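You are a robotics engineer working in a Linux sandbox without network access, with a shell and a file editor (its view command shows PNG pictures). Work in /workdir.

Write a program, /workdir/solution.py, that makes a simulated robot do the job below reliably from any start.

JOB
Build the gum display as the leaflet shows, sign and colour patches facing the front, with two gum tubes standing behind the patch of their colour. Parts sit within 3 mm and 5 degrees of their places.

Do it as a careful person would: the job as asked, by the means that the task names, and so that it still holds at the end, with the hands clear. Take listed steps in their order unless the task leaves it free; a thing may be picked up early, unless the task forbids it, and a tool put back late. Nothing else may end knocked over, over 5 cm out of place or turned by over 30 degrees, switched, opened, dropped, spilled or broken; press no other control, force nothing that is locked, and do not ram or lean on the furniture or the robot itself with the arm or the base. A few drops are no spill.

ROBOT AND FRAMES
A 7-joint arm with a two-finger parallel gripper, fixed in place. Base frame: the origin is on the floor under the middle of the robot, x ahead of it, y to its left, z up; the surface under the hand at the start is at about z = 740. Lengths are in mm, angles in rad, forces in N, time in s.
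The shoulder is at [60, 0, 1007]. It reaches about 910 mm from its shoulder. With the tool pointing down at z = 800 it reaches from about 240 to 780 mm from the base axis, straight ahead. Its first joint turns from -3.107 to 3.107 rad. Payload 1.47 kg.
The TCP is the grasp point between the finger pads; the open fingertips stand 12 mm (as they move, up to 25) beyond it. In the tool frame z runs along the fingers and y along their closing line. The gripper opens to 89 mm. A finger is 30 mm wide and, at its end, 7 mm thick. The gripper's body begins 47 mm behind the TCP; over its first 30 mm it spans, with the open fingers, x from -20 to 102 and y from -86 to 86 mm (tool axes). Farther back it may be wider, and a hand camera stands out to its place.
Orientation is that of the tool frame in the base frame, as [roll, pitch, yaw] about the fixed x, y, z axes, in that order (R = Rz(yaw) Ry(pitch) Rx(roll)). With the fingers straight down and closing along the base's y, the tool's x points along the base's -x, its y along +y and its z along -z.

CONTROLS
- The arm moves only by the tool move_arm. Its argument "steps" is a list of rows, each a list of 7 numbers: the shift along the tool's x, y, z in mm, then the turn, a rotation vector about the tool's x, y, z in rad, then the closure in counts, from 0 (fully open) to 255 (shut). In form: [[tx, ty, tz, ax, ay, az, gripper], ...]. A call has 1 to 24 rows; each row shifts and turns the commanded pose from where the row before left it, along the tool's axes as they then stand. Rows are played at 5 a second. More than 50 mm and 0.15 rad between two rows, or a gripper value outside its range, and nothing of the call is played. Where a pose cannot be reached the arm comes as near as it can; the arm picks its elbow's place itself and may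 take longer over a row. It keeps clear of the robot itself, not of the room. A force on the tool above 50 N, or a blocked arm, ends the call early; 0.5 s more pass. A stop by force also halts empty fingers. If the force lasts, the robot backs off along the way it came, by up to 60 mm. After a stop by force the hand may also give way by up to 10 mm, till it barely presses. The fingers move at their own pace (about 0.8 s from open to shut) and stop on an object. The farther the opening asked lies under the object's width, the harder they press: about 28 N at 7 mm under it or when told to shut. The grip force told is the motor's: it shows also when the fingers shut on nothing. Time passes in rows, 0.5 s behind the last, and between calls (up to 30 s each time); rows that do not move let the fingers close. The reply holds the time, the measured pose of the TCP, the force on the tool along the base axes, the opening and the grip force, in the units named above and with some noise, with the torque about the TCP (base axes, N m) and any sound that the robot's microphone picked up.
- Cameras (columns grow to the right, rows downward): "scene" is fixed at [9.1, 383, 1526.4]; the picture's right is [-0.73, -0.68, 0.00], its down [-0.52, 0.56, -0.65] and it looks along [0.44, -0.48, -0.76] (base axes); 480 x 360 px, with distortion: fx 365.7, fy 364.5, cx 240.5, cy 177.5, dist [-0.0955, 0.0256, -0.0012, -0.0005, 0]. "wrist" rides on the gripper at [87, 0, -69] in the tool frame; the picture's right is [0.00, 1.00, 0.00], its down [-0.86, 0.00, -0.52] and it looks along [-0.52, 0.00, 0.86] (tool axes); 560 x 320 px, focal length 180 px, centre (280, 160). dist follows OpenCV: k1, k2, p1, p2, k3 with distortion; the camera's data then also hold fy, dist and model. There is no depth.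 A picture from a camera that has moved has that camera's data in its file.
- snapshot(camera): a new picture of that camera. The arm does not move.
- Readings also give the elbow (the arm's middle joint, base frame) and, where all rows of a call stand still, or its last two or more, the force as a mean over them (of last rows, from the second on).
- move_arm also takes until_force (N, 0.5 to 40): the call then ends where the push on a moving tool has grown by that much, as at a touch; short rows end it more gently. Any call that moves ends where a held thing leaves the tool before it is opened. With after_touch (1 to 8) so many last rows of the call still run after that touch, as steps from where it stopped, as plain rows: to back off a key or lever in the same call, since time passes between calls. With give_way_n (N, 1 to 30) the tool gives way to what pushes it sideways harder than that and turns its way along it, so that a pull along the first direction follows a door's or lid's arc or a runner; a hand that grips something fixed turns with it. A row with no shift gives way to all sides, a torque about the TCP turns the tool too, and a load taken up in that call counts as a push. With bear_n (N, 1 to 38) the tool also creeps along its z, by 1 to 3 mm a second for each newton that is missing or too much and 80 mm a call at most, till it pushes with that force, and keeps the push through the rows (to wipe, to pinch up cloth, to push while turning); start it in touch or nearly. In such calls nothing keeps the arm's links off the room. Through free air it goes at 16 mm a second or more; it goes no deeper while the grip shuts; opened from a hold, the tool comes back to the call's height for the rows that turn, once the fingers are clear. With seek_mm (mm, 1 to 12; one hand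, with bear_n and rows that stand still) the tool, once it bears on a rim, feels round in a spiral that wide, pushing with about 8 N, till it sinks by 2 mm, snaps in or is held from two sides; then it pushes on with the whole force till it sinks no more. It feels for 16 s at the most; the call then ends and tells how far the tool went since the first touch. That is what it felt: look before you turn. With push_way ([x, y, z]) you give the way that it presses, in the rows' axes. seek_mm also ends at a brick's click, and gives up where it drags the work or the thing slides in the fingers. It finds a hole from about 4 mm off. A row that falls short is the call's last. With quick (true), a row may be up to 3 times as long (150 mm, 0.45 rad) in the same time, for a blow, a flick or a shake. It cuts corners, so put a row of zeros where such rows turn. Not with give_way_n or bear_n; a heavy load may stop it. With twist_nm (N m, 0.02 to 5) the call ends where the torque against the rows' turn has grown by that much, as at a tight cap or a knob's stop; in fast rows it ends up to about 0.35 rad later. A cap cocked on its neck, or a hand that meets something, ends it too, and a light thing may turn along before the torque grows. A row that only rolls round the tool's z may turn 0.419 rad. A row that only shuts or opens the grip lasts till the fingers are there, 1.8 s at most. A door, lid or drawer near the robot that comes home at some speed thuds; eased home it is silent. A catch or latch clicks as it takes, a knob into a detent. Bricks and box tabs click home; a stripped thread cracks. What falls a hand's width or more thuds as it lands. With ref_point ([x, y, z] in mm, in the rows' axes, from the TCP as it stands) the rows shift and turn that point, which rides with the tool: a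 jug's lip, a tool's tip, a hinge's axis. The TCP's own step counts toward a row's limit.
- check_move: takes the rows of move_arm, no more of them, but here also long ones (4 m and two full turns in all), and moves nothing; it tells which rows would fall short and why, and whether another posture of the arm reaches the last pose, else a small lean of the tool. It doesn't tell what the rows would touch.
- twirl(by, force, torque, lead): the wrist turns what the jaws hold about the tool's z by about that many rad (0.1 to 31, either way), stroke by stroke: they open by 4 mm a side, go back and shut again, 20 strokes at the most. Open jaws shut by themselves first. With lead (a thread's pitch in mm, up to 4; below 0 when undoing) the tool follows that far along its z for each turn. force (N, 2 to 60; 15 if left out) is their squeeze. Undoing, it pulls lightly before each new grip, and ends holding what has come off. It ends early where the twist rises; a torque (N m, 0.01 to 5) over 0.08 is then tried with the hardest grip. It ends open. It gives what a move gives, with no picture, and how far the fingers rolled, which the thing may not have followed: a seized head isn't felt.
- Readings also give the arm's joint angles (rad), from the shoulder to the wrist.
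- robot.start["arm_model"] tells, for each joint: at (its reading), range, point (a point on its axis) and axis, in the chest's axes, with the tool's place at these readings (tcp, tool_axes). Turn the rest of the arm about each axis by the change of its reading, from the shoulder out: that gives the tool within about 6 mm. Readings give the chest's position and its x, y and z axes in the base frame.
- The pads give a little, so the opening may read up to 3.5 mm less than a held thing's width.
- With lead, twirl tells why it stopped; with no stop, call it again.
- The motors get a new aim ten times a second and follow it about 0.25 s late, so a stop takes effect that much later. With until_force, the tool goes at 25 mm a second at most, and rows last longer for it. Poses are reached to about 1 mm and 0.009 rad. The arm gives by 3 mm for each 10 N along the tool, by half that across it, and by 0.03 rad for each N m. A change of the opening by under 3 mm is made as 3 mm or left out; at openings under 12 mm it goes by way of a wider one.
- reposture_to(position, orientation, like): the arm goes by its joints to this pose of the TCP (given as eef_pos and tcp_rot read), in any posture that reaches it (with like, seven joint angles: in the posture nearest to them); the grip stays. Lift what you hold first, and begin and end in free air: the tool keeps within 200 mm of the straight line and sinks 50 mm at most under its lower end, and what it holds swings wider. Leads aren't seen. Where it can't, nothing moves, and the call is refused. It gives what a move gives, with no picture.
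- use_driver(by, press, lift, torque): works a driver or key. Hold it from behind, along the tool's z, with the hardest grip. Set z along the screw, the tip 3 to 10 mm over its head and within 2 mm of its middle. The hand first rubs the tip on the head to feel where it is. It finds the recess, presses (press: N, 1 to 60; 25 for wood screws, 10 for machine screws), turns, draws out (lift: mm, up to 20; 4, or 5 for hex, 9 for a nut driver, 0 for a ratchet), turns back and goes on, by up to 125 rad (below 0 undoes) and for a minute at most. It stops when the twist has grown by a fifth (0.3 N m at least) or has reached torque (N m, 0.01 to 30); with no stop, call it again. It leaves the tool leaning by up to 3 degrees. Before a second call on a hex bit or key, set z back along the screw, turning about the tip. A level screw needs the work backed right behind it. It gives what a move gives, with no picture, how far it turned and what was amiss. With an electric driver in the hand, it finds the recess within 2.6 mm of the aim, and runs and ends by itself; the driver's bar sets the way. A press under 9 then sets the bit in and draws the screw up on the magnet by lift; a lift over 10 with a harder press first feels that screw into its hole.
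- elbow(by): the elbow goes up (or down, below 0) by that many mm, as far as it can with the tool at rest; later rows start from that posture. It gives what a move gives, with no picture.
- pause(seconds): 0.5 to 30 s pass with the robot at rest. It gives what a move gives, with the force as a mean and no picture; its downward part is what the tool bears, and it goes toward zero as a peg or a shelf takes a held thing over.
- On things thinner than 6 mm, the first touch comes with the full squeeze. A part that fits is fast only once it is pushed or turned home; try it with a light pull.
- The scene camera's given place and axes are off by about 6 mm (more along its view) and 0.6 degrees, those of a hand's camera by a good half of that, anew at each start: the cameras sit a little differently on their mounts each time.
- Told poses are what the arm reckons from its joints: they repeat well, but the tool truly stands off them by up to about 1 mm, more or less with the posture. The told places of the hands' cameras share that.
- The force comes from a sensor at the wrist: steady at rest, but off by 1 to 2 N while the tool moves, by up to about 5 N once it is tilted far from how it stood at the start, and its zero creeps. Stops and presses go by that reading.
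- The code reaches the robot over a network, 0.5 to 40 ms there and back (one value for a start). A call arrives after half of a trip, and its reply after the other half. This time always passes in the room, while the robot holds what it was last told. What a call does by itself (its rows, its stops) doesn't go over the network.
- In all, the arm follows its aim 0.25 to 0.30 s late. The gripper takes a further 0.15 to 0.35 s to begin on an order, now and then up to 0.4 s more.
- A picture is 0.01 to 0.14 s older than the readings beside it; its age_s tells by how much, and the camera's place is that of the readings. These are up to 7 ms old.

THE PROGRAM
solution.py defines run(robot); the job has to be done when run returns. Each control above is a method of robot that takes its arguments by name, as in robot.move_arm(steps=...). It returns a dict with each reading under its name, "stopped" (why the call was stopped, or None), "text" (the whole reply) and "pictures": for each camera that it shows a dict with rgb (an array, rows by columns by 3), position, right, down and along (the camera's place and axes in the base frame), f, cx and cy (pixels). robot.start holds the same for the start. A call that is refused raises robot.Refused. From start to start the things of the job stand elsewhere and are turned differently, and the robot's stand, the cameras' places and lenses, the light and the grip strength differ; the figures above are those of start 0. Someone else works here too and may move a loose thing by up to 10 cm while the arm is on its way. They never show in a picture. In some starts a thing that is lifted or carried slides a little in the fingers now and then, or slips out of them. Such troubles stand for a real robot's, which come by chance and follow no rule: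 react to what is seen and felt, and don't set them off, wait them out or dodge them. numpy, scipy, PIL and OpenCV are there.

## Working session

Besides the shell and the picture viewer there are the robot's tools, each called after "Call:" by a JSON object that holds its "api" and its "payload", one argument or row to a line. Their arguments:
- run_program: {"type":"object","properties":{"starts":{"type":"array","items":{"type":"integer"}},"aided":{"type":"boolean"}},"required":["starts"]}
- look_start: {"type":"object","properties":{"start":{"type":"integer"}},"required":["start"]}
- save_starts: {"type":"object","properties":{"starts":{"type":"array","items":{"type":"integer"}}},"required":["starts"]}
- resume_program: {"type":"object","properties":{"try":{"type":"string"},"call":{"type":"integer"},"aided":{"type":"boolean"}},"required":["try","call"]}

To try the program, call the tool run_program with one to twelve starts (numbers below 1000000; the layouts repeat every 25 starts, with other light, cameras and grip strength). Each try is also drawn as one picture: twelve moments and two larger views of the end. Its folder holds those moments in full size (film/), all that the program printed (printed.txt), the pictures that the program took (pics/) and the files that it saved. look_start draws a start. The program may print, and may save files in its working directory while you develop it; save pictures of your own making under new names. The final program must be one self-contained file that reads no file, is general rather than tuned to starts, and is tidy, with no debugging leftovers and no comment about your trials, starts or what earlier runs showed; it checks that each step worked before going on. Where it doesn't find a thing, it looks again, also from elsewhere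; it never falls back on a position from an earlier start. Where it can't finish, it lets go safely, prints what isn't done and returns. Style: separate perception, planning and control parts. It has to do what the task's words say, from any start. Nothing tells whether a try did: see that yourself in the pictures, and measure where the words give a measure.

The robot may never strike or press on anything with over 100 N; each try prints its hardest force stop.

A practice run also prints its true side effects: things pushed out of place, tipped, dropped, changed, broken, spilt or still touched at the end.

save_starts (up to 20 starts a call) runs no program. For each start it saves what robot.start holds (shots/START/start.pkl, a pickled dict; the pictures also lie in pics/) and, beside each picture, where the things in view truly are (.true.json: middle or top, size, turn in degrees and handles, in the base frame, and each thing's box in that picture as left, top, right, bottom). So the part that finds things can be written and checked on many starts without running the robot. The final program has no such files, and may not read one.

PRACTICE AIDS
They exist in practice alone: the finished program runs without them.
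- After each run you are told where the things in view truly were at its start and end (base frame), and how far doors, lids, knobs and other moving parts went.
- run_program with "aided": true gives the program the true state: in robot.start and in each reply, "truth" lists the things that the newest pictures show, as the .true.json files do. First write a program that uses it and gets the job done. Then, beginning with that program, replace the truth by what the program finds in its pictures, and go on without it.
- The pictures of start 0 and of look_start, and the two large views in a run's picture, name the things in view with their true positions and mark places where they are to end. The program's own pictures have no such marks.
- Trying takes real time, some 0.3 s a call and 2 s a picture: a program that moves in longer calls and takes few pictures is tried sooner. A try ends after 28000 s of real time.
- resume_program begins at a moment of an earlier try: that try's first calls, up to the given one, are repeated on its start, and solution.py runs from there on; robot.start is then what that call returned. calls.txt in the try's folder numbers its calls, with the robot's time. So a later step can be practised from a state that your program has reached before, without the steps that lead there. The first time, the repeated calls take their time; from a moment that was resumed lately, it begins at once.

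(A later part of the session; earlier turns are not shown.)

```bash
cd /workdir; python3 - <<'E'
import json,pickle,cv2,numpy as np
for s in range(17,25):
    d=pickle.load(open(f'/workdir/shots/{s}/start.pkl','rb'))
    T={}
    for c in ('scene','wrist'):
        for t in json.load(open(f'/workdir/shots/{s}/pics/000_{c}.true.json'))['things']:
            T[(t['name'],tuple(t['centre']))]=t
    L=list(T.values())
    lw=[t for t in L if t['name']=='low wall']
    if not lw:
        print(s,d['eef_pos'],[(t['name'],t['centre'],t['yaw']) for t in L]); continue
    lw=lw[0]
    a=np.radians(lw['yaw']+90); R=np.array([[np.cos(a),-np.sin(a)],[np.sin(a),np.cos(a)]])
    o=np.array(lw['centre'][:2])
    print(s,d['eef_pos'],lw['centre'][:2],lw['yaw'],len(L),' '.join(f"{t['name'][:6].strip()}{tuple(np.round(R.T@(np.array(t['centre'][:2])-o)).astype(int).tolist())}" for t in L), [t['yaw']-lw['yaw'] for t in L if 'tube' not in t['name'] and t['yaw']!=lw['yaw']])
ims=[cv2.imread(f'shots/{s}/pics/000_scene.png') for s in range(25)]
for k in range(3):
    sub=ims[k*9:k*9+9]
    while len(sub)<9: sub.append(np.zeros_like(ims[0]))
    cv2.imwrite(f'tmp/scenes{k}.png',np.vstack([np.hstack(sub[i*3:i*3+3]) for i in range(3)]))
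ims=[cv2.imread(f'shots/{s}/pics/000_wrist.png') for s in range(25)]
for k in range(3):
    sub=ims[k*9:k*9+9]
    while len(sub)<9: sub.append(np.zeros_like(ims[0]))
    cv2.imwrite(f'tmp/wrists{k}.png',np.vstack([np.hstack(sub[i*3:i*3+3]) for i in range(3)]))
E
```

```text
17 [455.6, -83.6, 1003.8] [('side panel', [578.0, 245.0, 802.0], -45.0), ('side panel', [658.0, 165.0, 802.0], -45.0), ('step block', [267.0, 528.0, 763.0], -45.0), ('medium wall', [211.0, 433.0, 785.0], -45.0), ('lane divider', [551.0, 272.0, 777.0], -45.0), ('lane divider', [605.0, 219.0, 777.0], -45.0), ('lane divider', [631.0, 192.0, 777.0], -45.0), ('sign post', [293.0, 612.0, 820.0], -45.0), ('sign post', [350.0, 555.0, 820.0], -45.0), ('header sign', [238.0, 460.0, 789.0], -45.0), ('teal gum tube', [464.0, 184.0, 787.0], -10.0), ('teal gum tube', [464.0, 88.0, 787.0], -61.0), ('orange gum tube', [560.0, 88.0, 787.0], 24.0), ('orange gum tube', [368.0, 184.0, 787.0], -95.0), ('purple gum tube', [512.0, 40.0, 787.0], -44.0), ('purple gum tube', [512.0, 136.0, 787.0], 7.0)]
18 [475.0, 108.3, 991.6] [158.0, 380.0] -45.0 16 side p(202, -392) side p(202, -506) step b(182, 28) low wa(0, 0) medium(75, 0) tall w(37, 1) lane d(202, -354) lane d(202, -430) lane d(202, -467) sign p(260, 69) sign p(260, -12) header(113, 0) teal g(78, -355) teal g(-6, -424) orange(78, -491) orange(10, -287) []
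19 [455.0, -88.7, 1042.4] [299.0, 309.0] -45.0 16 side p(202, -392) side p(202, -506) step b(182, 27) low wa(0, 0) medium(76, 0) tall w(38, 0) lane d(202, -354) lane d(202, -430) lane d(202, -468) sign p(260, 68) sign p(260, -12) header(115, 0) teal g(78, -355) teal g(10, -423) orange(96, -482) orange(10, -287) []
20 [213.9, 398.4, 1097.5] [193.0, 344.0] -45.0 16 side p(202, -392) side p(203, -506) step b(182, 27) low wa(0, 0) medium(76, 0) tall w(38, 0) lane d(202, -354) lane d(202, -430) lane d(202, -468) sign p(260, 68) sign p(260, -11) header(115, 0) teal g(78, -354) teal g(10, -423) orange(78, -491) orange(19, -281) []
21 [449.3, 288.6, 1043.2] [193.0, 344.0] -45.0 16 side p(202, -392) side p(202, -506) step b(182, 27) low wa(0, 0) medium(76, 0) tall w(38, 0) lane d(202, -354) lane d(202, -430) lane d(202, -468) sign p(260, 68) sign p(260, -11) header(115, 0) teal g(78, -355) teal g(10, -423) orange(78, -491) orange(10, -287) []
22 [434.9, 163.2, 1005.8] [264.0, 274.0] -45.0 16 side p(202, -392) side p(202, -506) step b(182, 28) low wa(0, 0) medium(75, 0) tall w(38, 0) lane d(202, -354) lane d(202, -430) lane d(202, -467) sign p(260, 69) sign p(260, -12) header(113, 0) teal g(98, -361) teal g(10, -423) orange(78, -491) orange(10, -287) []
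23 [166.4, 360.7, 1042.3] [158.0, 380.0] -45.0 16 side p(202, -392) side p(202, -506) step b(315, 29) low wa(0, 0) medium(75, 0) tall w(37, 1) lane d(202, -354) lane d(202, -430) lane d(202, -467) sign p(260, 69) sign p(260, -12) header(113, 0) teal g(78, -355) teal g(10, -423) orange(78, -491) orange(10, -287) [181.0]
24 [279.3, 236.7, 1019.6] [228.0, 309.0] -45.0 16 side p(202, -392) side p(202, -506) step b(182, 27) low wa(0, 0) medium(76, 0) tall w(38, 0) lane d(203, -354) lane d(202, -430) lane d(202, -468) sign p(260, 68) sign p(260, -13) header(115, 0) teal g(78, -356) teal g(11, -424) orange(78, -491) orange(11, -272) []
```

View /workdir/tmp/scenes0.png

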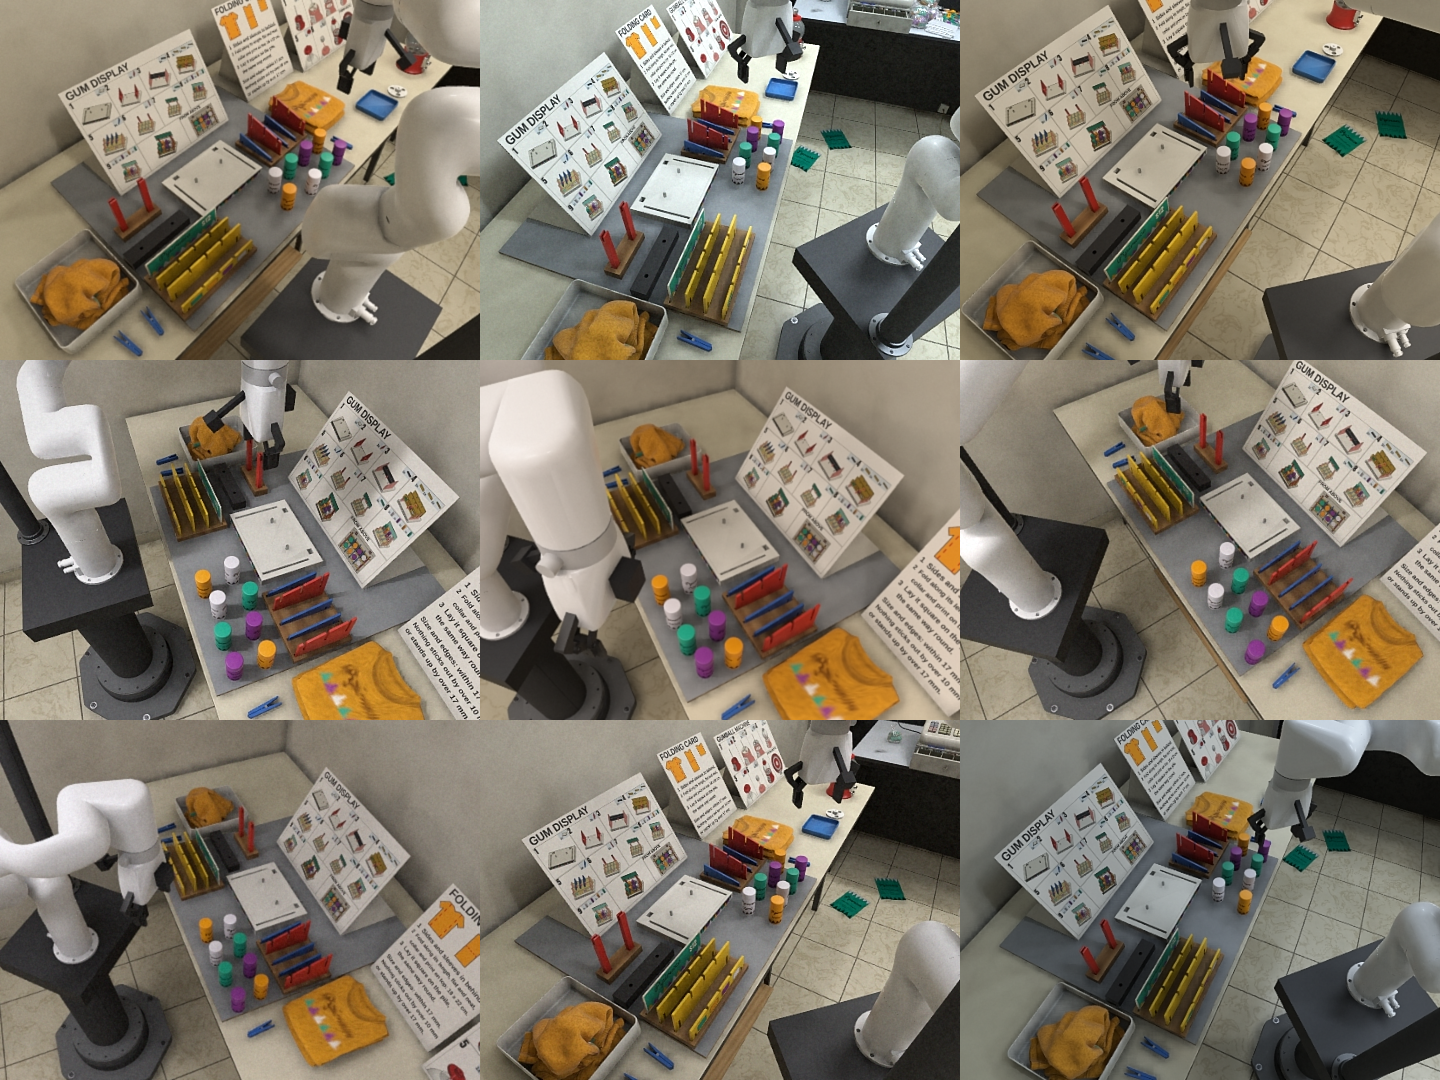

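View /workdir/tmp/scenes1.png

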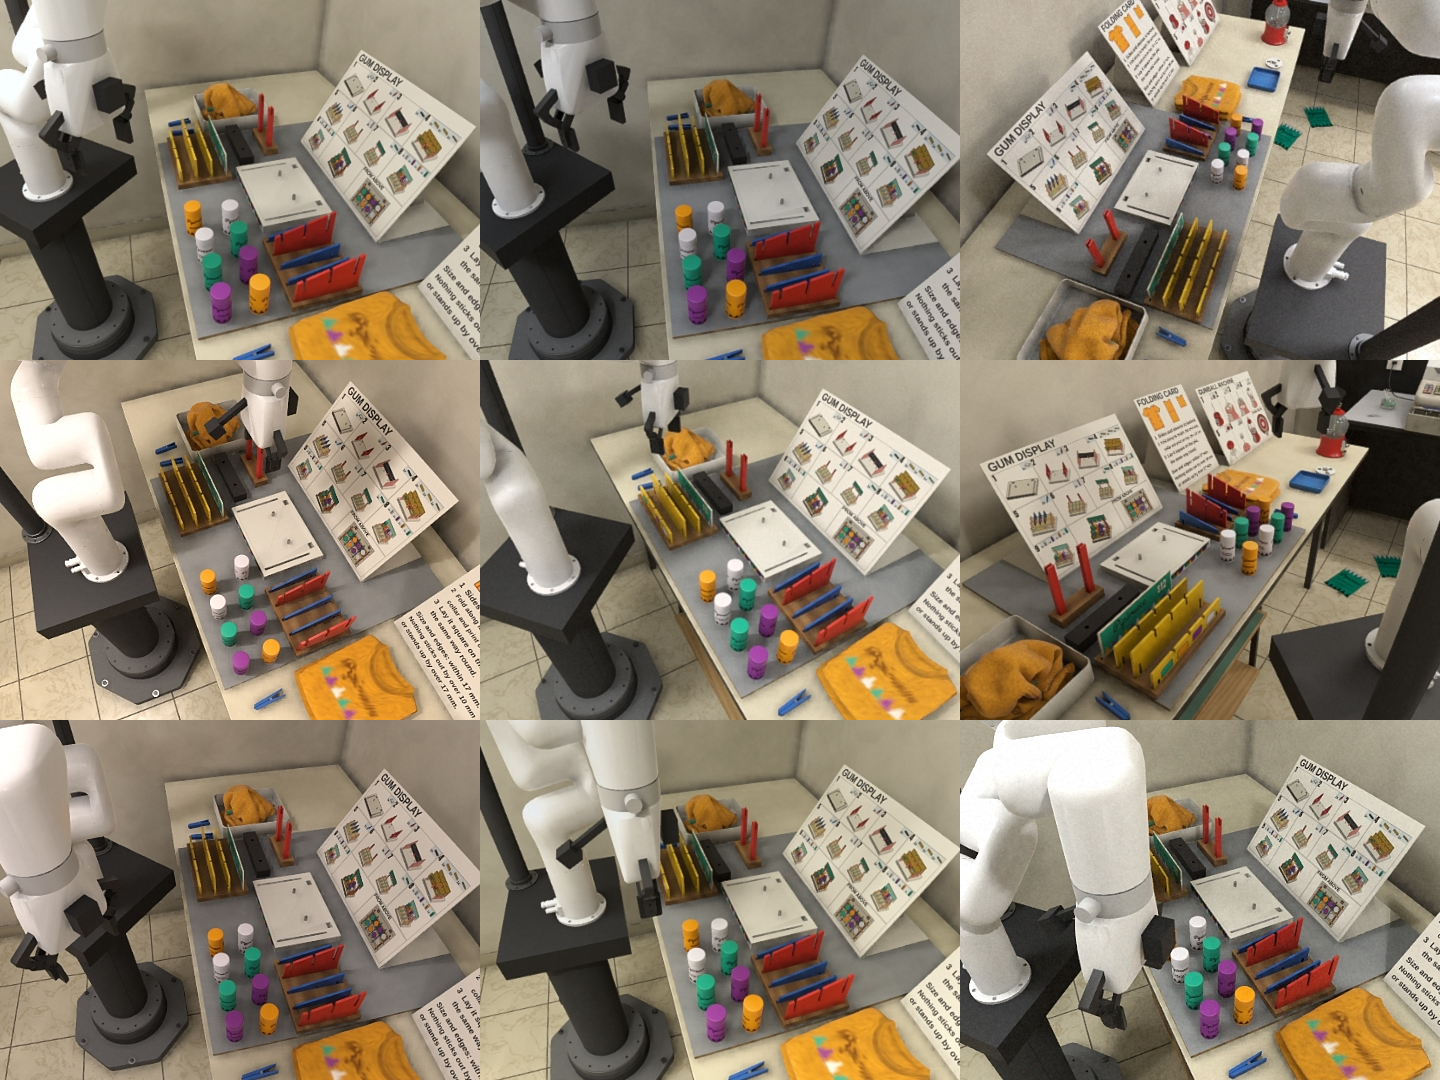

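View /workdir/tmp/scenes2.png

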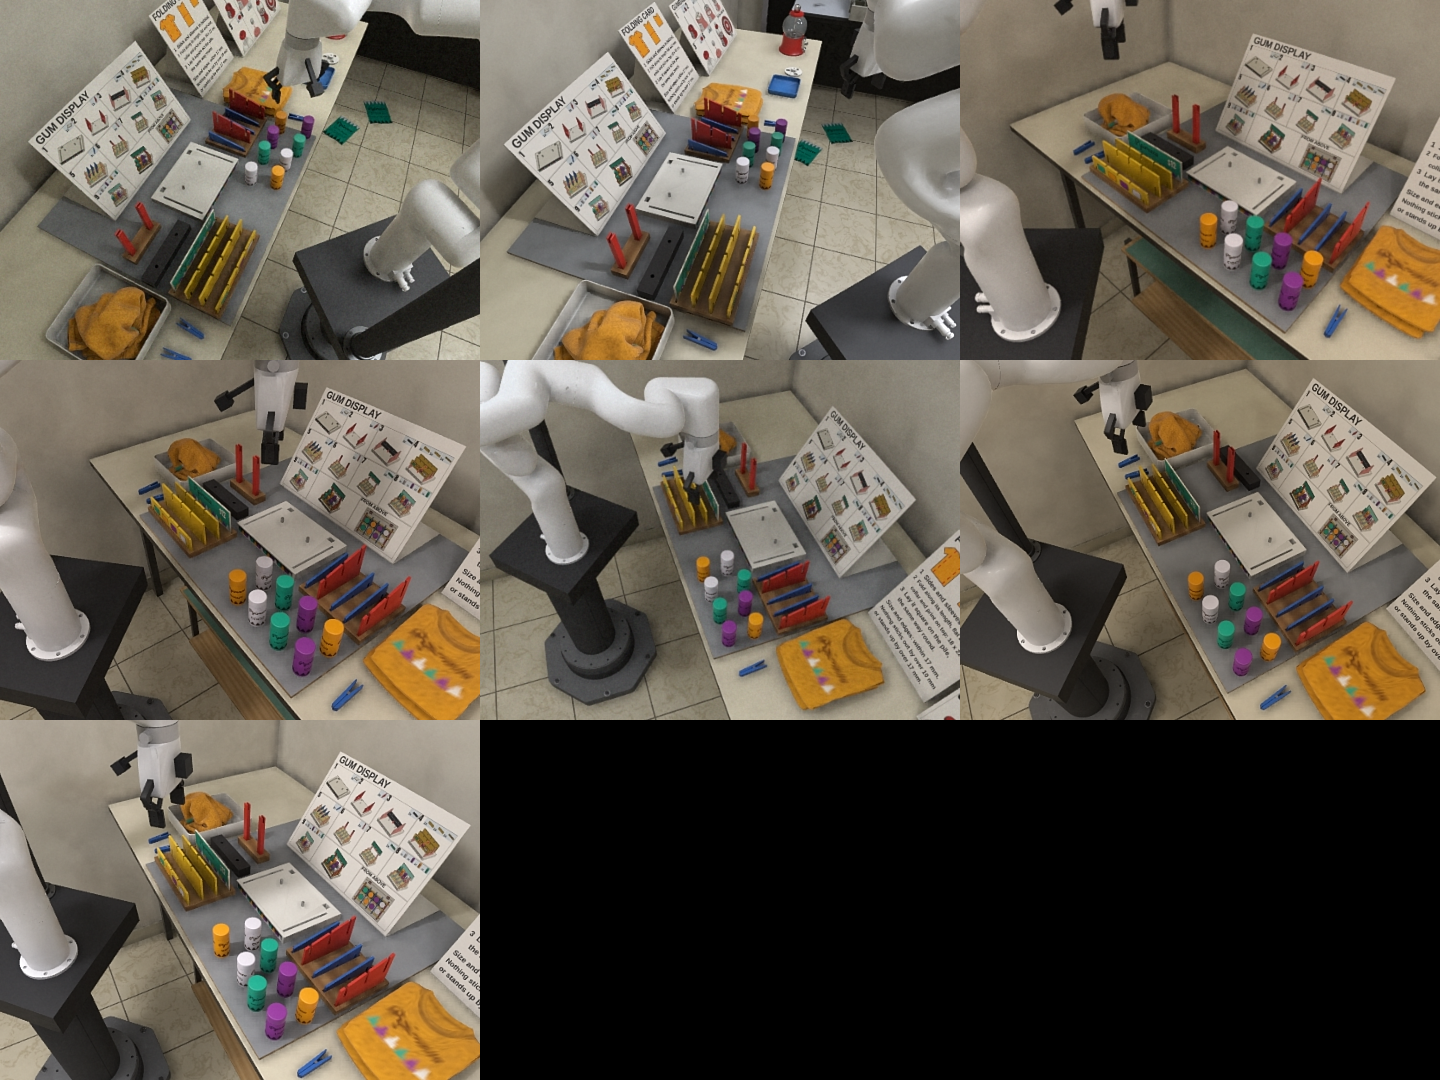

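```bash
cd /workdir; cat > devlib.py <<'E'
import json,pickle,cv2,numpy as np
def load(path):
    c=json.load(open(path+'.json')); c['rgb']=cv2.imread(path+'.png')[:,:,::-1].copy(); return c
def K(c): return np.array([[c['f'],0,c['cx']],[0,c.get('fy',c['f']),c['cy']],[0,0,1.]])
def Rc(c): return np.array([c['right'],c['down'],c['along']],float)
def ray(c,uv):
    p=cv2.undistortPoints(np.array(uv,float).reshape(-1,1,2),K(c),np.array(c.get('dist',[0]*5),float)).reshape(-1,2)
    return np.c_[p,np.ones(len(p))]@Rc(c)
def onz(c,uv,z):
    r=ray(c,uv); o=np.array(c['position']); return o+r*((z-o[2])/r[:,2])[:,None]
def proj(c,P):
    q=(np.array(P,float).reshape(-1,3)-c['position'])@Rc(c).T
    return cv2.projectPoints(q,np.zeros(3),np.zeros(3),K(c),np.array(c.get('dist',[0]*5),float))[0].reshape(-1,2)
def tri(obs):
    A=np.zeros((3,3));b=np.zeros(3)
    for c,uv in obs:
        r=ray(c,uv)[0];r/=np.linalg.norm(r);M=np.eye(3)-np.outer(r,r);A+=M;b+=M@np.array(c['position'])
    return np.linalg.solve(A,b)
E
python3 - <<'E'
from devlib import *
np.set_printoptions(precision=1,suppress=True)
c=load('shots/0/pics/000_scene'); w=load('shots/0/pics/000_wrist')
print(onz(c,np.array([[686,360],[365,586]])/3,749))
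print(onz(w,np.array([[873,667],[1283,667]])/3,749))
c3=load('shots/3/pics/000_scene'); c3['position'][1]+=50
print(tri([(c,[178/3,285/3]),(c3,[350,32])]),tri([(c,[570/3,88/3]),(c3,[459,137])]))
for a,b in (((487,548),(1218,638)),((660,420),(978,638)),((785,502),(1002,490))):
    print(tri([(c,np.array(a)/3),(w,np.array(b)/3)]))
E
```

```text
[[ 656.4 -256.8  749. ]
 [ 653.3  162.9  749. ]]
[[ 659.3 -253.7  749. ]
 [ 659.   180.8  749. ]]
[ 800.5  164.6 1011.7] [ 803.6 -255.3 1011.4]
[586.1  69.7 776.1]
[ 593.2 -155.6  770.5]
[ 428.7 -157.3  768.6]
```

```bash
cd /workdir; cat > solution.py <<'E'
import numpy as np, time
from scipy.spatial.transform import Rotation as Rot
def Rof(rpy): return Rot.from_euler('xyz',rpy).as_matrix()
DOWN=np.diag([-1.,1,-1])
CAM=np.array([87.,0,-69])
def run(robot):
    st={'r':robot.start}
    def goto(p,R,g=0,**kw):
        p0=np.array(st['r']['eef_pos']);R0=Rof(st['r']['tcp_rot'])
        rv=Rot.from_matrix(R0.T@R).as_rotvec()
        n=int(max(1,np.ceil(np.linalg.norm(p-p0)/45),np.ceil(np.linalg.norm(rv)/.14)))
        rows=[];Rk=R0
        for i in range(n):
            rows.append([*(Rk.T@(p-p0)/n),*(rv/n),g]);Rk=Rk@Rot.from_rotvec(rv/n).as_matrix()
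        for i in range(0,n,24):
            t=time.time()
            st['r']=r=robot.move_arm(steps=[list(map(float,x)) for x in rows[i:i+24]],**kw)
        print('goto',np.round(p,1),r['eef_pos'],r['stopped'],list(r.get('pictures',{})),round(time.time()-t,2))
        return r
    def snap():
        t=time.time();r=robot.snapshot(camera='wrist');print('snap',round(time.time()-t,2));return r
    def cam(c,pitch,yaw=0):
        R=Rot.from_euler('z',yaw,degrees=True).as_matrix()@Rot.from_euler('y',-pitch,degrees=True).as_matrix()@DOWN
        r=goto(np.array(c,float)-R@CAM,R); snap(); return r
    o=np.array([657,-45,749.]);u=np.array([.485,0,.875]);n=np.array([-.875,0,.485])
    r=goto(np.array([450,-45,1050.]),DOWN)
    print(r['text']);print(r.keys())
    for h in (250,165,80):
        for y in ((155,52,-52,-155) if h!=165 else (-155,-52,52,155)):
            cam(o+u*h+n*140+[0,y,0],30)
    cam([480,-45,1000],0)
    cam([500,-45,960],-25)
    print(robot.check_move(steps=[[0,0,-30,0,0,0,0]]))
E
```

```text
(no output)
```

Call:
{"api": "run_program", "payload": {
  "starts": [0]
}}

```text
start 0: the program ran to its end; ended at 25 s after 30 calls; force stops 0; side effects: none; picture: runs/004_start0/film.png
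truly, at the start (base frame, mm): side panel middle [482.0, -235.0, 802.0], turned -90.0 degrees; side panel middle [482.0, -349.0, 802.0], turned -90.0 degrees; step block middle [462.0, 184.0, 763.0], turned -90.0 degrees; low wall middle [280.0, 157.0, 776.0], turned -90.0 degrees; medium wall middle [356.0, 157.0, 785.0], turned -90.0 degrees; tall wall middle [318.0, 157.0, 790.0], turned -90.0 degrees; lane divider middle [482.0, -197.0, 777.0], turned -90.0 degrees; lane divider middle [482.0, -273.0, 777.0], turned -90.0 degrees; lane divider middle [482.0, -311.0, 777.0], turned -90.0 degrees; sign post middle [540.0, 225.0, 820.0], turned -90.0 degrees; sign post middle [540.0, 145.0, 820.0], turned -90.0 degrees; header sign middle [394.0, 157.0, 789.0], turned -90.0 degrees; teal gum tube middle [358.0, -198.0, 787.0], turned -55.0 degrees; teal gum tube middle [290.0, -266.0, 787.0], turned -106.0 degrees; orange gum tube middle [358.0, -334.0, 787.0], turned -21.0 degrees; orange gum tube middle [298.0, -112.0, 787.0], turned -33.0 degrees
truly, at the end (base frame, mm): side panel middle [482.0, -235.0, 802.0], turned -90.0 degrees; side panel middle [482.0, -349.0, 802.0], turned -90.0 degrees; step block middle [462.0, 184.0, 763.0], turned -90.0 degrees; low wall middle [280.0, 157.0, 776.0], turned -90.0 degrees; medium wall middle [356.0, 157.0, 785.0], turned -90.0 degrees; tall wall middle [318.0, 157.0, 790.0], turned -90.0 degrees; lane divider middle [482.0, -197.0, 777.0], turned -90.0 degrees; lane divider middle [482.0, -273.0, 777.0], turned -90.0 degrees; lane divider middle [482.0, -311.0, 777.0], turned -90.0 degrees; sign post middle [540.0, 225.0, 820.0], turned -90.0 degrees; sign post middle [540.0, 145.0, 820.0], turned -90.0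 degrees; header sign middle [394.0, 157.0, 789.0], turned -90.0 degrees; teal gum tube middle [358.0, -198.0, 787.0], turned -55.0 degrees; orange gum tube middle [358.0, -334.0, 787.0], turned -21.0 degrees; orange gum tube middle [298.0, -112.0, 787.0], turned -33.0 degrees; purple gum tube middle [358.0, -266.0, 787.0], turned -38.0 degrees
goto [ 450.  -45. 1050.] [449.6, -44.5, 1050.2] None [] 0.8
time: 2.1
eef_pos: [449.6, -44.5, 1050.2]
tcp_rot: [-3.14, 0.0, -3.141]
force: [0.2, -0.3, 0.3]
torque: [0.06, 0.03, 0.01]
gripper_width: 88.8
finger_force: 0.1
joint angles: [-0.679, -0.34, 0.482, 2.101, 0.157, 1.346, 2.885]
elbow: [33.0, 52.8, 1299.2]
joints allow a turn about the tool's z of: [0.175, -6.109]
chest position: [0.1, -0.1, 1007.0]
chest axes: [[1.0, 0.0001, 0.0], [-0.0001, 1.0, 0.0], [0.0, 0.0, 1.0]]
dict_keys(['stopped', 'text', 'time', 'eef_pos', 'tcp_rot', 'force', 'torque', 'gripper_width', 'finger_force', 'joint angles', 'elbow', "joints allow a turn about the tool's z of", 'chest position', 'chest axes', 'pictures'])
goto [ 765.6  110.  1019.4] [765.9, 109.1, 1019.5] None [] 1.06
snap 0.39
goto [ 765.6    7.  1019.4] [765.8, 8.4, 1019.5] None [] 1.14
snap 0.51
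goto [ 765.6  -97.  1019.4] [764.9, -97.5, 1021.3] None [] 0.76
snap 0.34
goto [ 765.6 -200.  1019.4] [766.1, -200.3, 1018.0] None [] 0.99
snap 0.36
goto [ 724.4 -200.   945. ] [724.5, -199.5, 944.7] None [] 0.79
snap 0.48
goto [724.4 -97.  945. ] [724.6, -98.0, 946.0] None [] 0.5
snap 0.27
goto [724.4   7.  945. ] [723.8, 5.8, 944.0] None [] 0.73
snap 0.28
goto [724.4 110.  945. ] [724.3, 110.6, 945.5] None [] 0.53
snap 0.26
goto [683.1 110.  870.6] [684.1, 108.9, 871.8] None [] 0.57
snap 0.49
goto [683.1   7.  870.6] [682.8, 10.0, 869.8] None [] 0.79
snap 0.32
goto [683.1 -97.  870.6] [683.2, -98.0, 870.4] None [] 0.59
snap 0.28
goto [ 683.1 -200.   870.6] [684.1, -199.5, 870.8] None [] 0.62
snap 0.3
goto [567. -45. 931.] [566.7, -45.4, 930.1] None [] 1.07
snap 0.56
goto [549.7 -45.  860.7] [549.9, -44.2, 860.4] None [] 0.68
snap 0.39
{'stopped': None, 'text': 'every row is in reach', 'every row is in reach': '', 'pictures': {}}
```

```bash
cd /workdir; ls runs/004_start0 runs/004_start0/pics | head -60; python3 - <<'E'
import cv2,glob,numpy as np
fs=sorted(glob.glob('runs/004_start0/pics/*wrist.png'));print(fs)
ims=[cv2.imread(f)[::-1,::-1] for f in fs[-14:]]
def c(i): return cv2.resize(ims[i][40:320,150:410],None,fx=2,fy=2,interpolation=cv2.INTER_CUBIC)
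cv2.imwrite('tmp/a.png',np.hstack([c(i) for i in range(4)]))
cv2.imwrite('tmp/b.png',np.hstack([c(i) for i in (7,6,5,4)]))
cv2.imwrite('tmp/c.png',np.hstack([c(i) for i in range(8,12)]))
E
```

```text
runs/004_start0:
calls.txt
film
film.png
pics
printed.txt
solution.py

runs/004_start0/pics:
000_scene.json
000_scene.png
000_wrist.json
000_wrist.png
003_wrist.json
003_wrist.png
006_wrist.json
006_wrist.png
008_wrist.json
008_wrist.png
010_wrist.json
010_wrist.png
013_wrist.json
013_wrist.png
015_wrist.json
015_wrist.png
017_wrist.json
017_wrist.png
019_wrist.json
019_wrist.png
022_wrist.json
022_wrist.png
024_wrist.json
024_wrist.png
026_wrist.json
026_wrist.png
028_wrist.json
028_wrist.png
031_wrist.json
031_wrist.png
033_wrist.json
033_wrist.png
['runs/004_start0/pics/000_wrist.png', 'runs/004_start0/pics/003_wrist.png', 'runs/004_start0/pics/006_wrist.png', 'runs/004_start0/pics/008_wrist.png', 'runs/004_start0/pics/010_wrist.png', 'runs/004_start0/pics/013_wrist.png', 'runs/004_start0/pics/015_wrist.png', 'runs/004_start0/pics/017_wrist.png', 'runs/004_start0/pics/019_wrist.png', 'runs/004_start0/pics/022_wrist.png', 'runs/004_start0/pics/024_wrist.png', 'runs/004_start0/pics/026_wrist.png', 'runs/004_start0/pics/028_wrist.png', 'runs/004_start0/pics/031_wrist.png', 'runs/004_start0/pics/033_wrist.png']
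```

View /workdir/tmp/a.png

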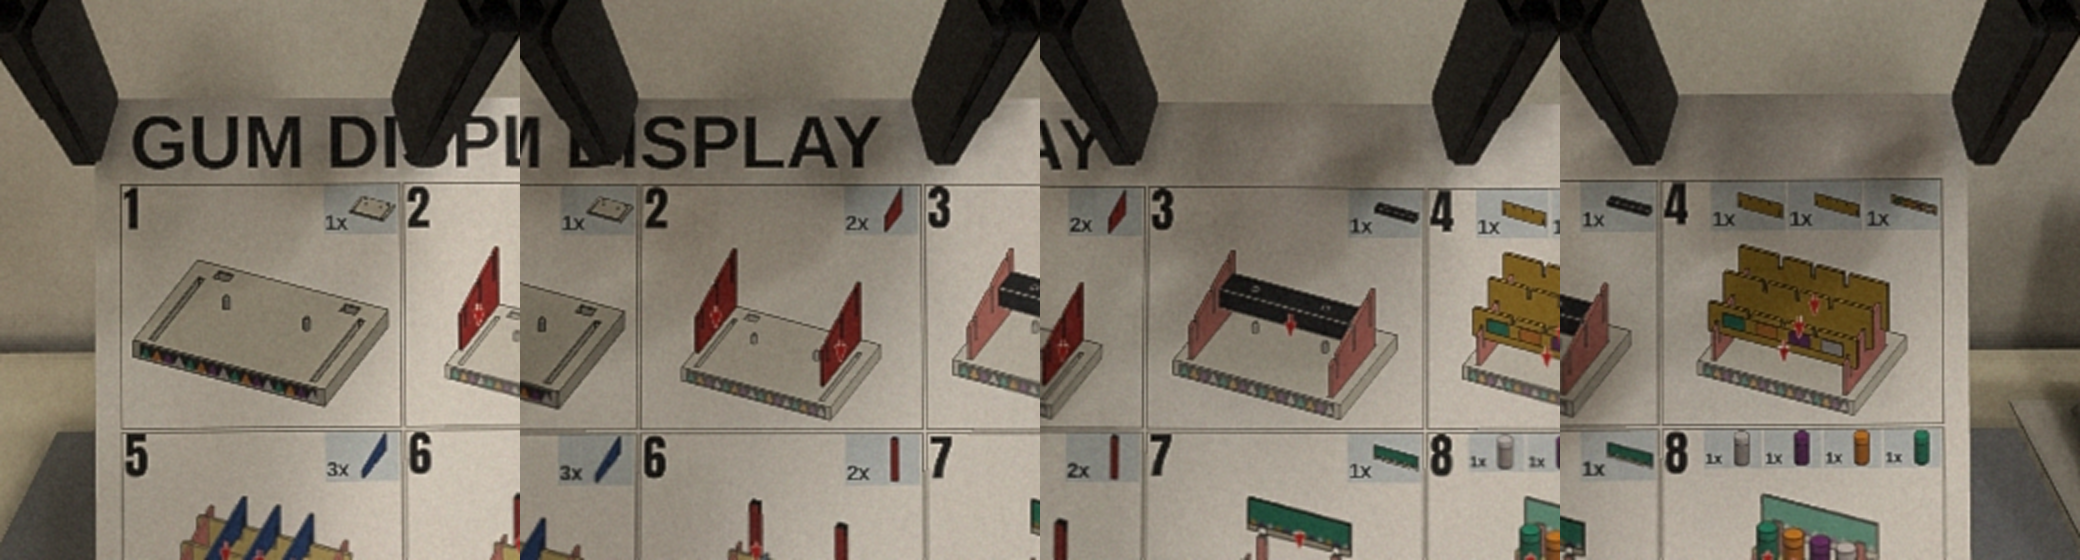

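View /workdir/tmp/b.png

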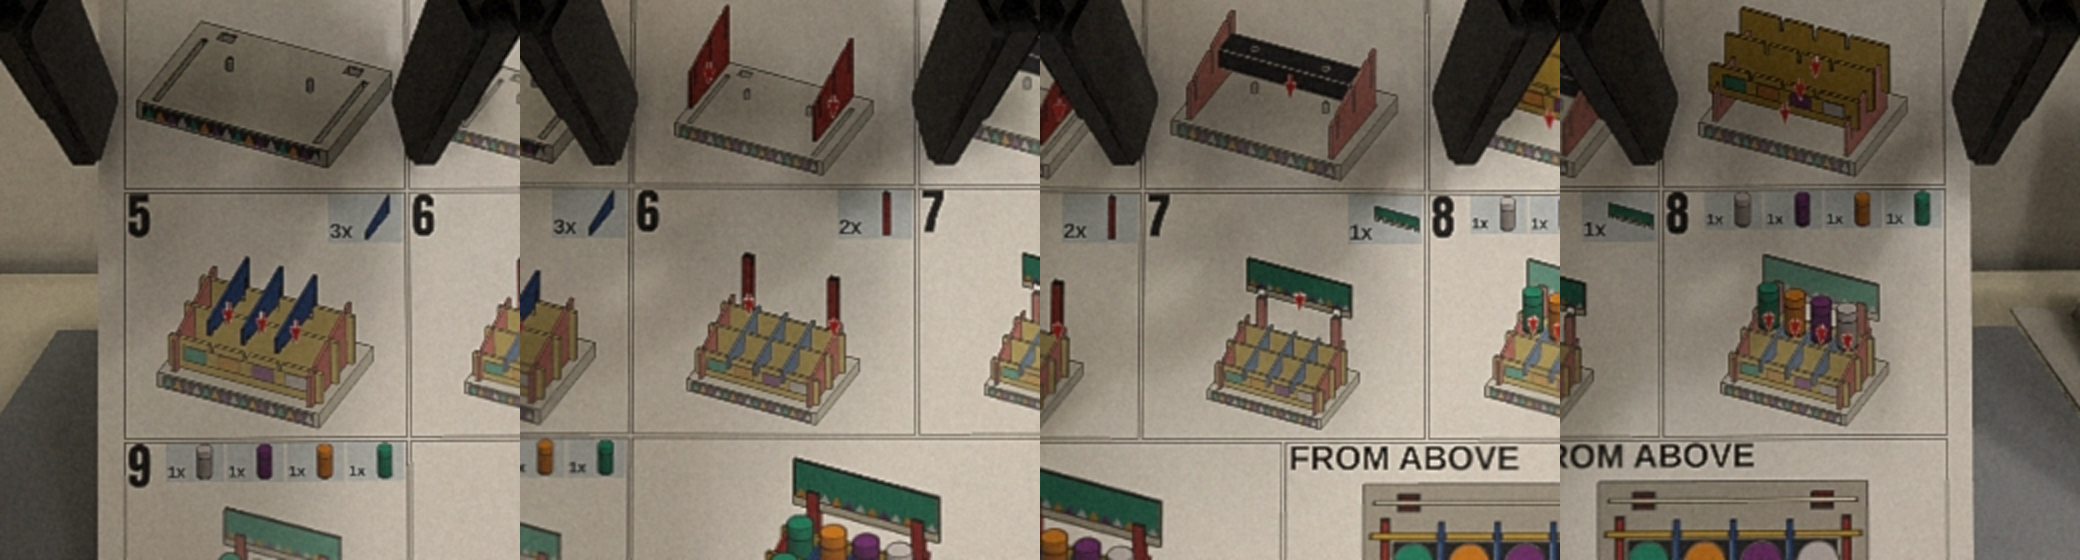

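View /workdir/tmp/c.png

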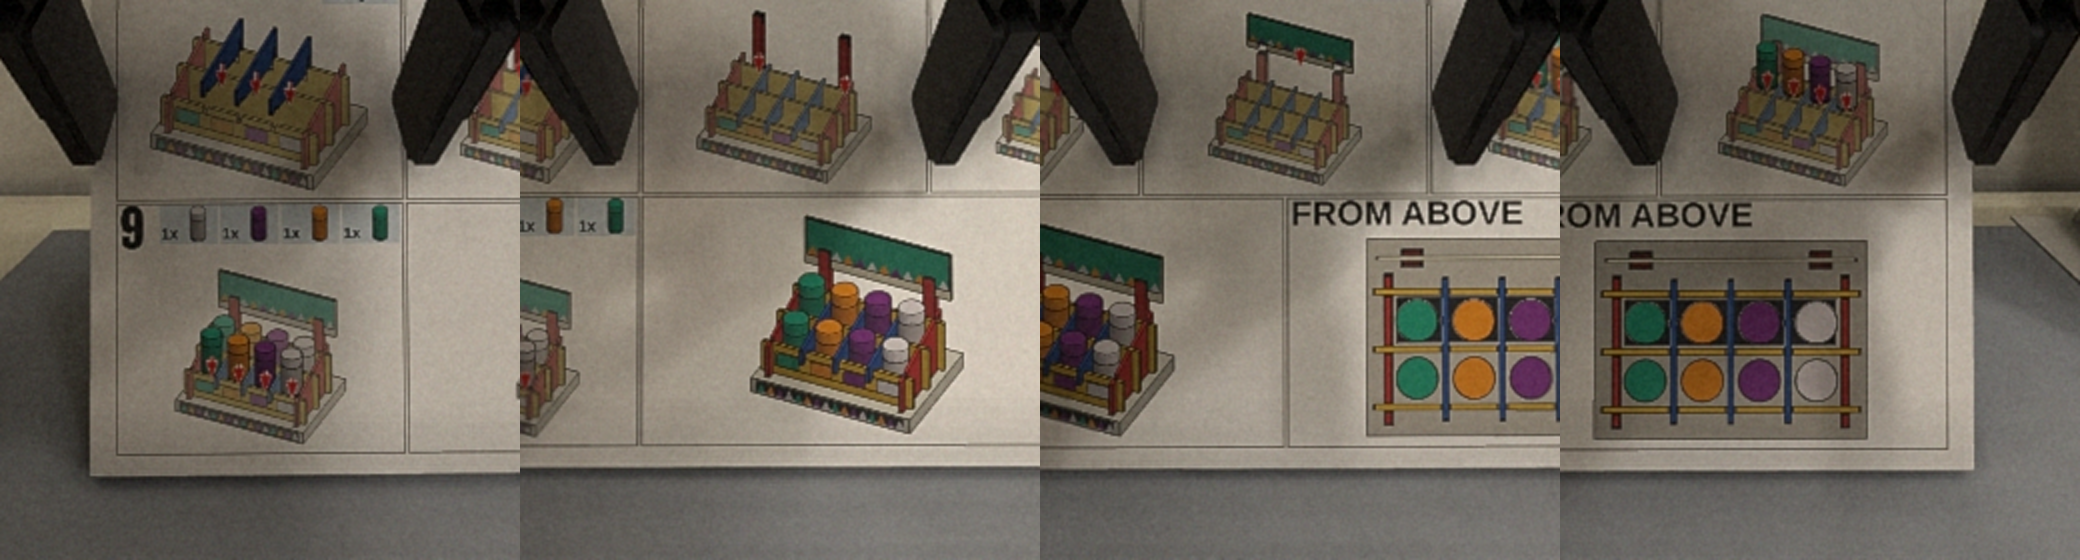

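```bash
cd /workdir; python3 - <<'E'
import cv2,glob,numpy as np
ims=[cv2.imread(f'runs/004_start0/pics/{n}_wrist.png')[::-1,::-1] for n in ('031','033')]
cv2.imwrite('tmp/a.png',cv2.resize(np.vstack(ims),None,fx=2.5,fy=2.5,interpolation=cv2.INTER_CUBIC))
E
cat runs/004_start0/calls.txt | head -8; ls runs/004_start0/film
```

```text
1 2.1 s move_arm
2 4.7 s move_arm
3 4.7 s snapshot
4 6.7 s move_arm
5 6.7 s snapshot
6 8.7 s move_arm
7 8.7 s snapshot
8 10.7 s move_arm
00_0s.png
01_0s.png
02_7s.png
03_7s.png
04_12s.png
05_12s.png
06_17s.png
07_17s.png
08_24s.png
09_24s.png
10_25s.png
11_25s.png
```

View /workdir/tmp/a.png

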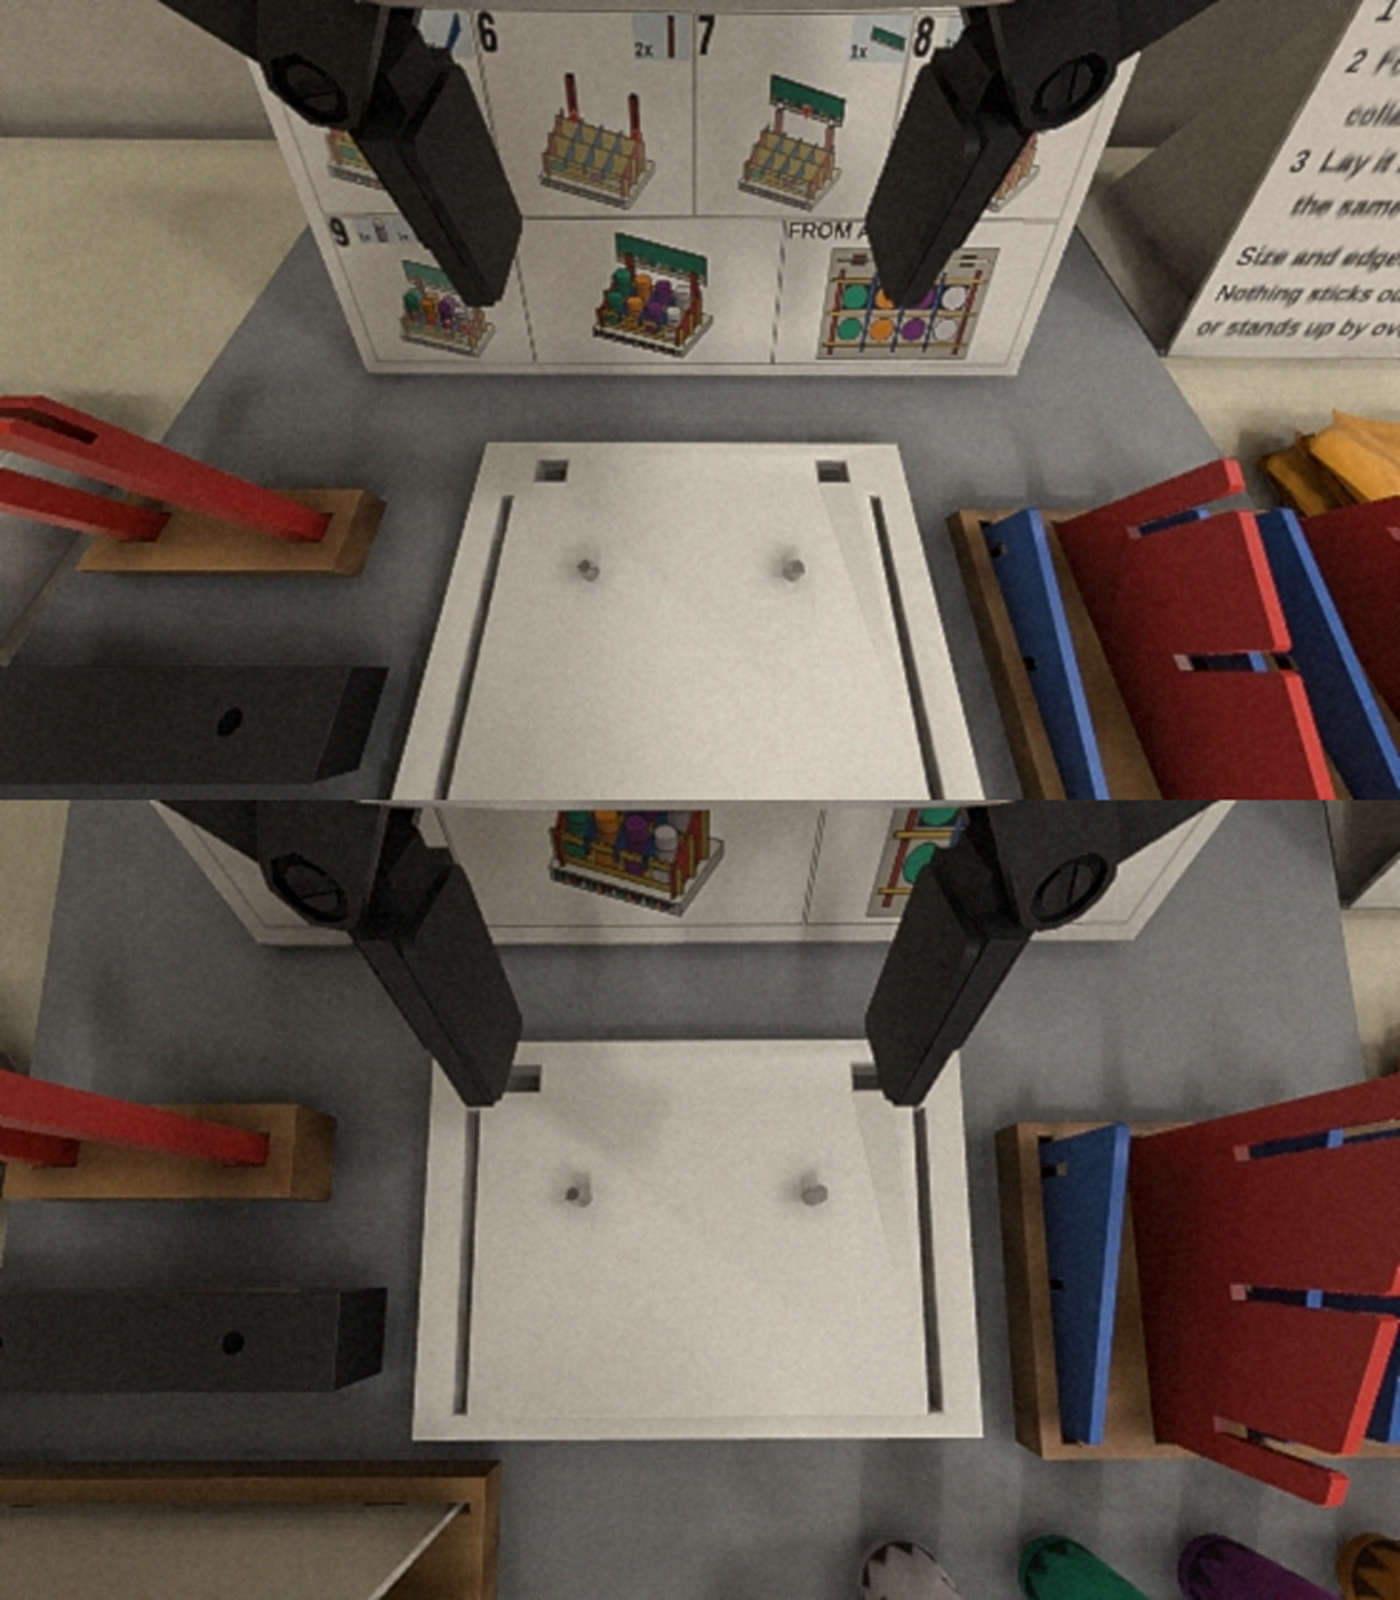

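View /workdir/runs/004_start0/film.png

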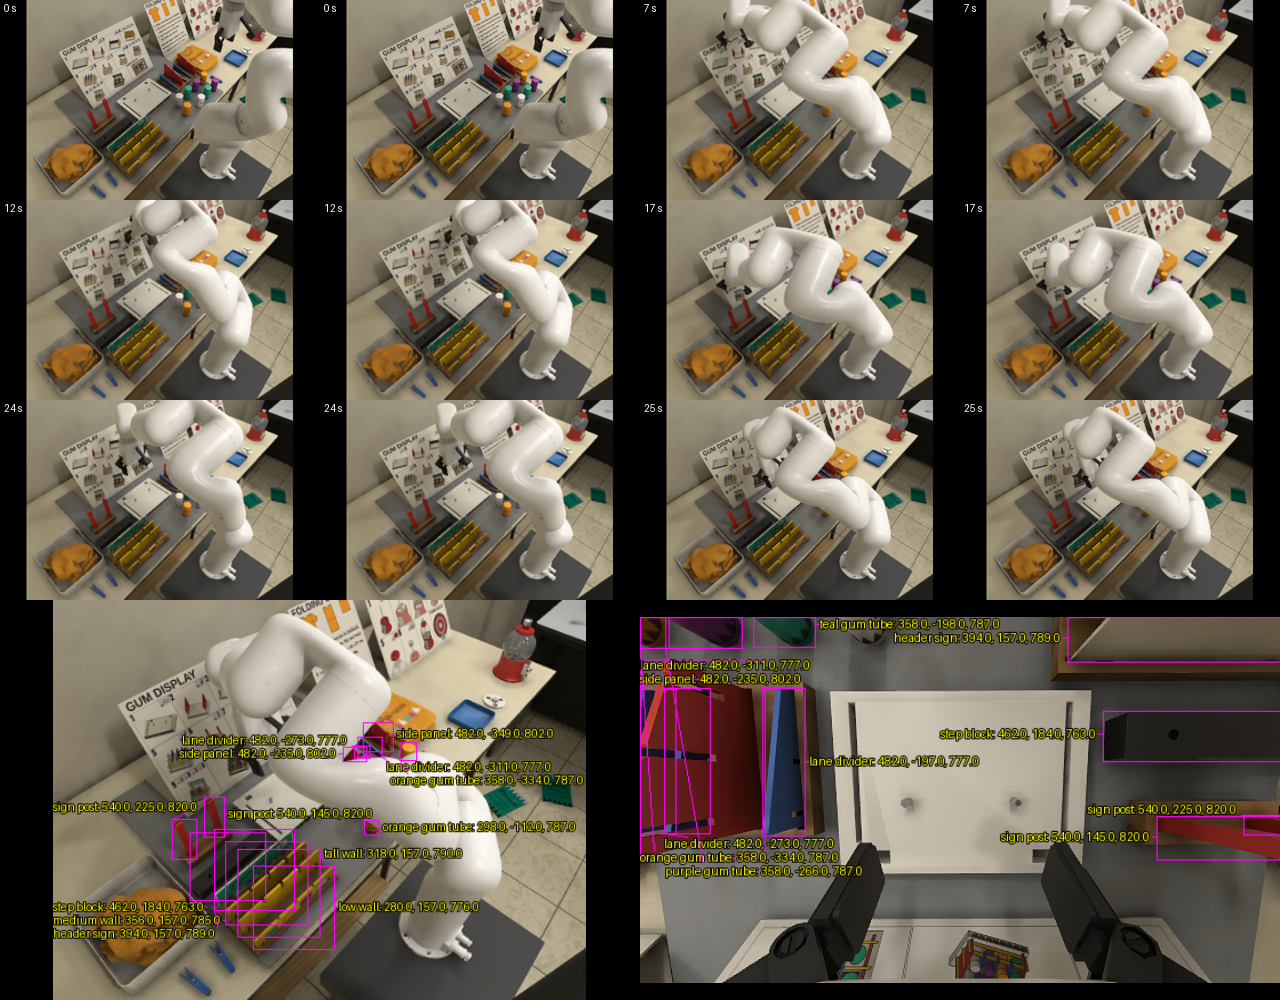

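```bash
cd /workdir; cat > head_dev.py <<'E'
import numpy as np, time
from scipy.spatial.transform import Rotation as Rot
np.set_printoptions(precision=2,suppress=True,linewidth=150)
def Rof(rpy): return Rot.from_euler('xyz',rpy).as_matrix()
DOWN=np.diag([-1.,1,-1])
CAM=np.array([87.,0,-69])
def Rz(d): return Rot.from_euler('z',d,degrees=True).as_matrix()
def Ry(d): return Rot.from_euler('y',d,degrees=True).as_matrix()
class Dev:
    def __init__(s,robot): s.robot=robot;s.r=robot.start;s.g=0
    def pose(s): return np.array(s.r['eef_pos']),Rof(s.r['tcp_rot'])
    def rows(s,rows,**kw):
        s.r=s.robot.move_arm(steps=[list(map(float,x)) for x in rows],**kw);return s.r
    def goto(s,p,R,g=None,still=0,step=45,**kw):
        if g is not None: s.g=g
        p=np.array(p,float);p0,R0=s.pose()
        rv=Rot.from_matrix(R0.T@R).as_rotvec()
        n=int(max(1,np.ceil(np.linalg.norm(p-p0)/step),np.ceil(np.linalg.norm(rv)/.14)))
        rows=[];Rk=R0
        for i in range(n):
            rows.append([*(Rk.T@(p-p0)/n),*(rv/n),s.g]);Rk=Rk@Rot.from_rotvec(rv/n).as_matrix()
        rows+=[[0,0,0,0,0,0,s.g]]*still
        for i in range(0,len(rows),24):
            s.rows(rows[i:i+24],**kw)
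            if s.r['stopped']: print('STOP',s.r['stopped']);break
        return s.r
    def err(s,p,R):
        p0,R0=s.pose();return np.r_[p0-p,1000*Rot.from_matrix(R0@R.T).as_rotvec()]
    def snap(s,c='wrist'):
        s.r=s.robot.snapshot(camera=c);return s.r
    def cam(s,c,pitch,yaw=0,g=None):
        R=Rz(yaw)@Ry(-pitch)@DOWN
        s.goto(np.array(c,float)-R@CAM,R,g,still=2); return s.snap()
E
cat head_dev.py > solution.py; cat >> solution.py <<'E'
def run(robot):
    d=Dev(robot)
    p=np.array([480,-45,900.]);R=DOWN
    d.goto([450,-45,1050],R)
    d.goto(p,R);print(d.err(p,R))
    for i in range(3):
        d.r=robot.pause(seconds=.5);print('pause',d.err(p,R),d.r['force'])
    for i in range(3):
        d.rows([[0]*7]);print('zero',d.err(p,R),d.r['force'])
    for i in range(5):
        d.goto(p,R);print('corr',d.err(p,R))
    for ax in (0,1,2):
      for s in (.3,.3,.3,.3,-.3,-.3,-.3,-.3,-.3):
        row=[0]*7;row[ax]=s;d.rows([row]);print('step',ax,s,d.err(p,R))
    for s in (.002,.002,.002,-.002,-.002,-.002,-.002):
        row=[0]*7;row[5]=s;d.rows([row]);print('rot',s,d.err(p,R))
    print(d.snap()['text'], d.r['pictures']['wrist']['position'],d.r['pictures']['wrist']['right'])
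    for g in (50,100,150,200,220,240,255,0):
        d.rows([[0,0,0,0,0,0,g]]);print(g,d.r['gripper_width'],d.r['finger_force'],d.r['time'],d.err(p,R));d.snap()
    for yaw in (0,-90,-180,90):
        pass
E
```

```text
(no output)
```

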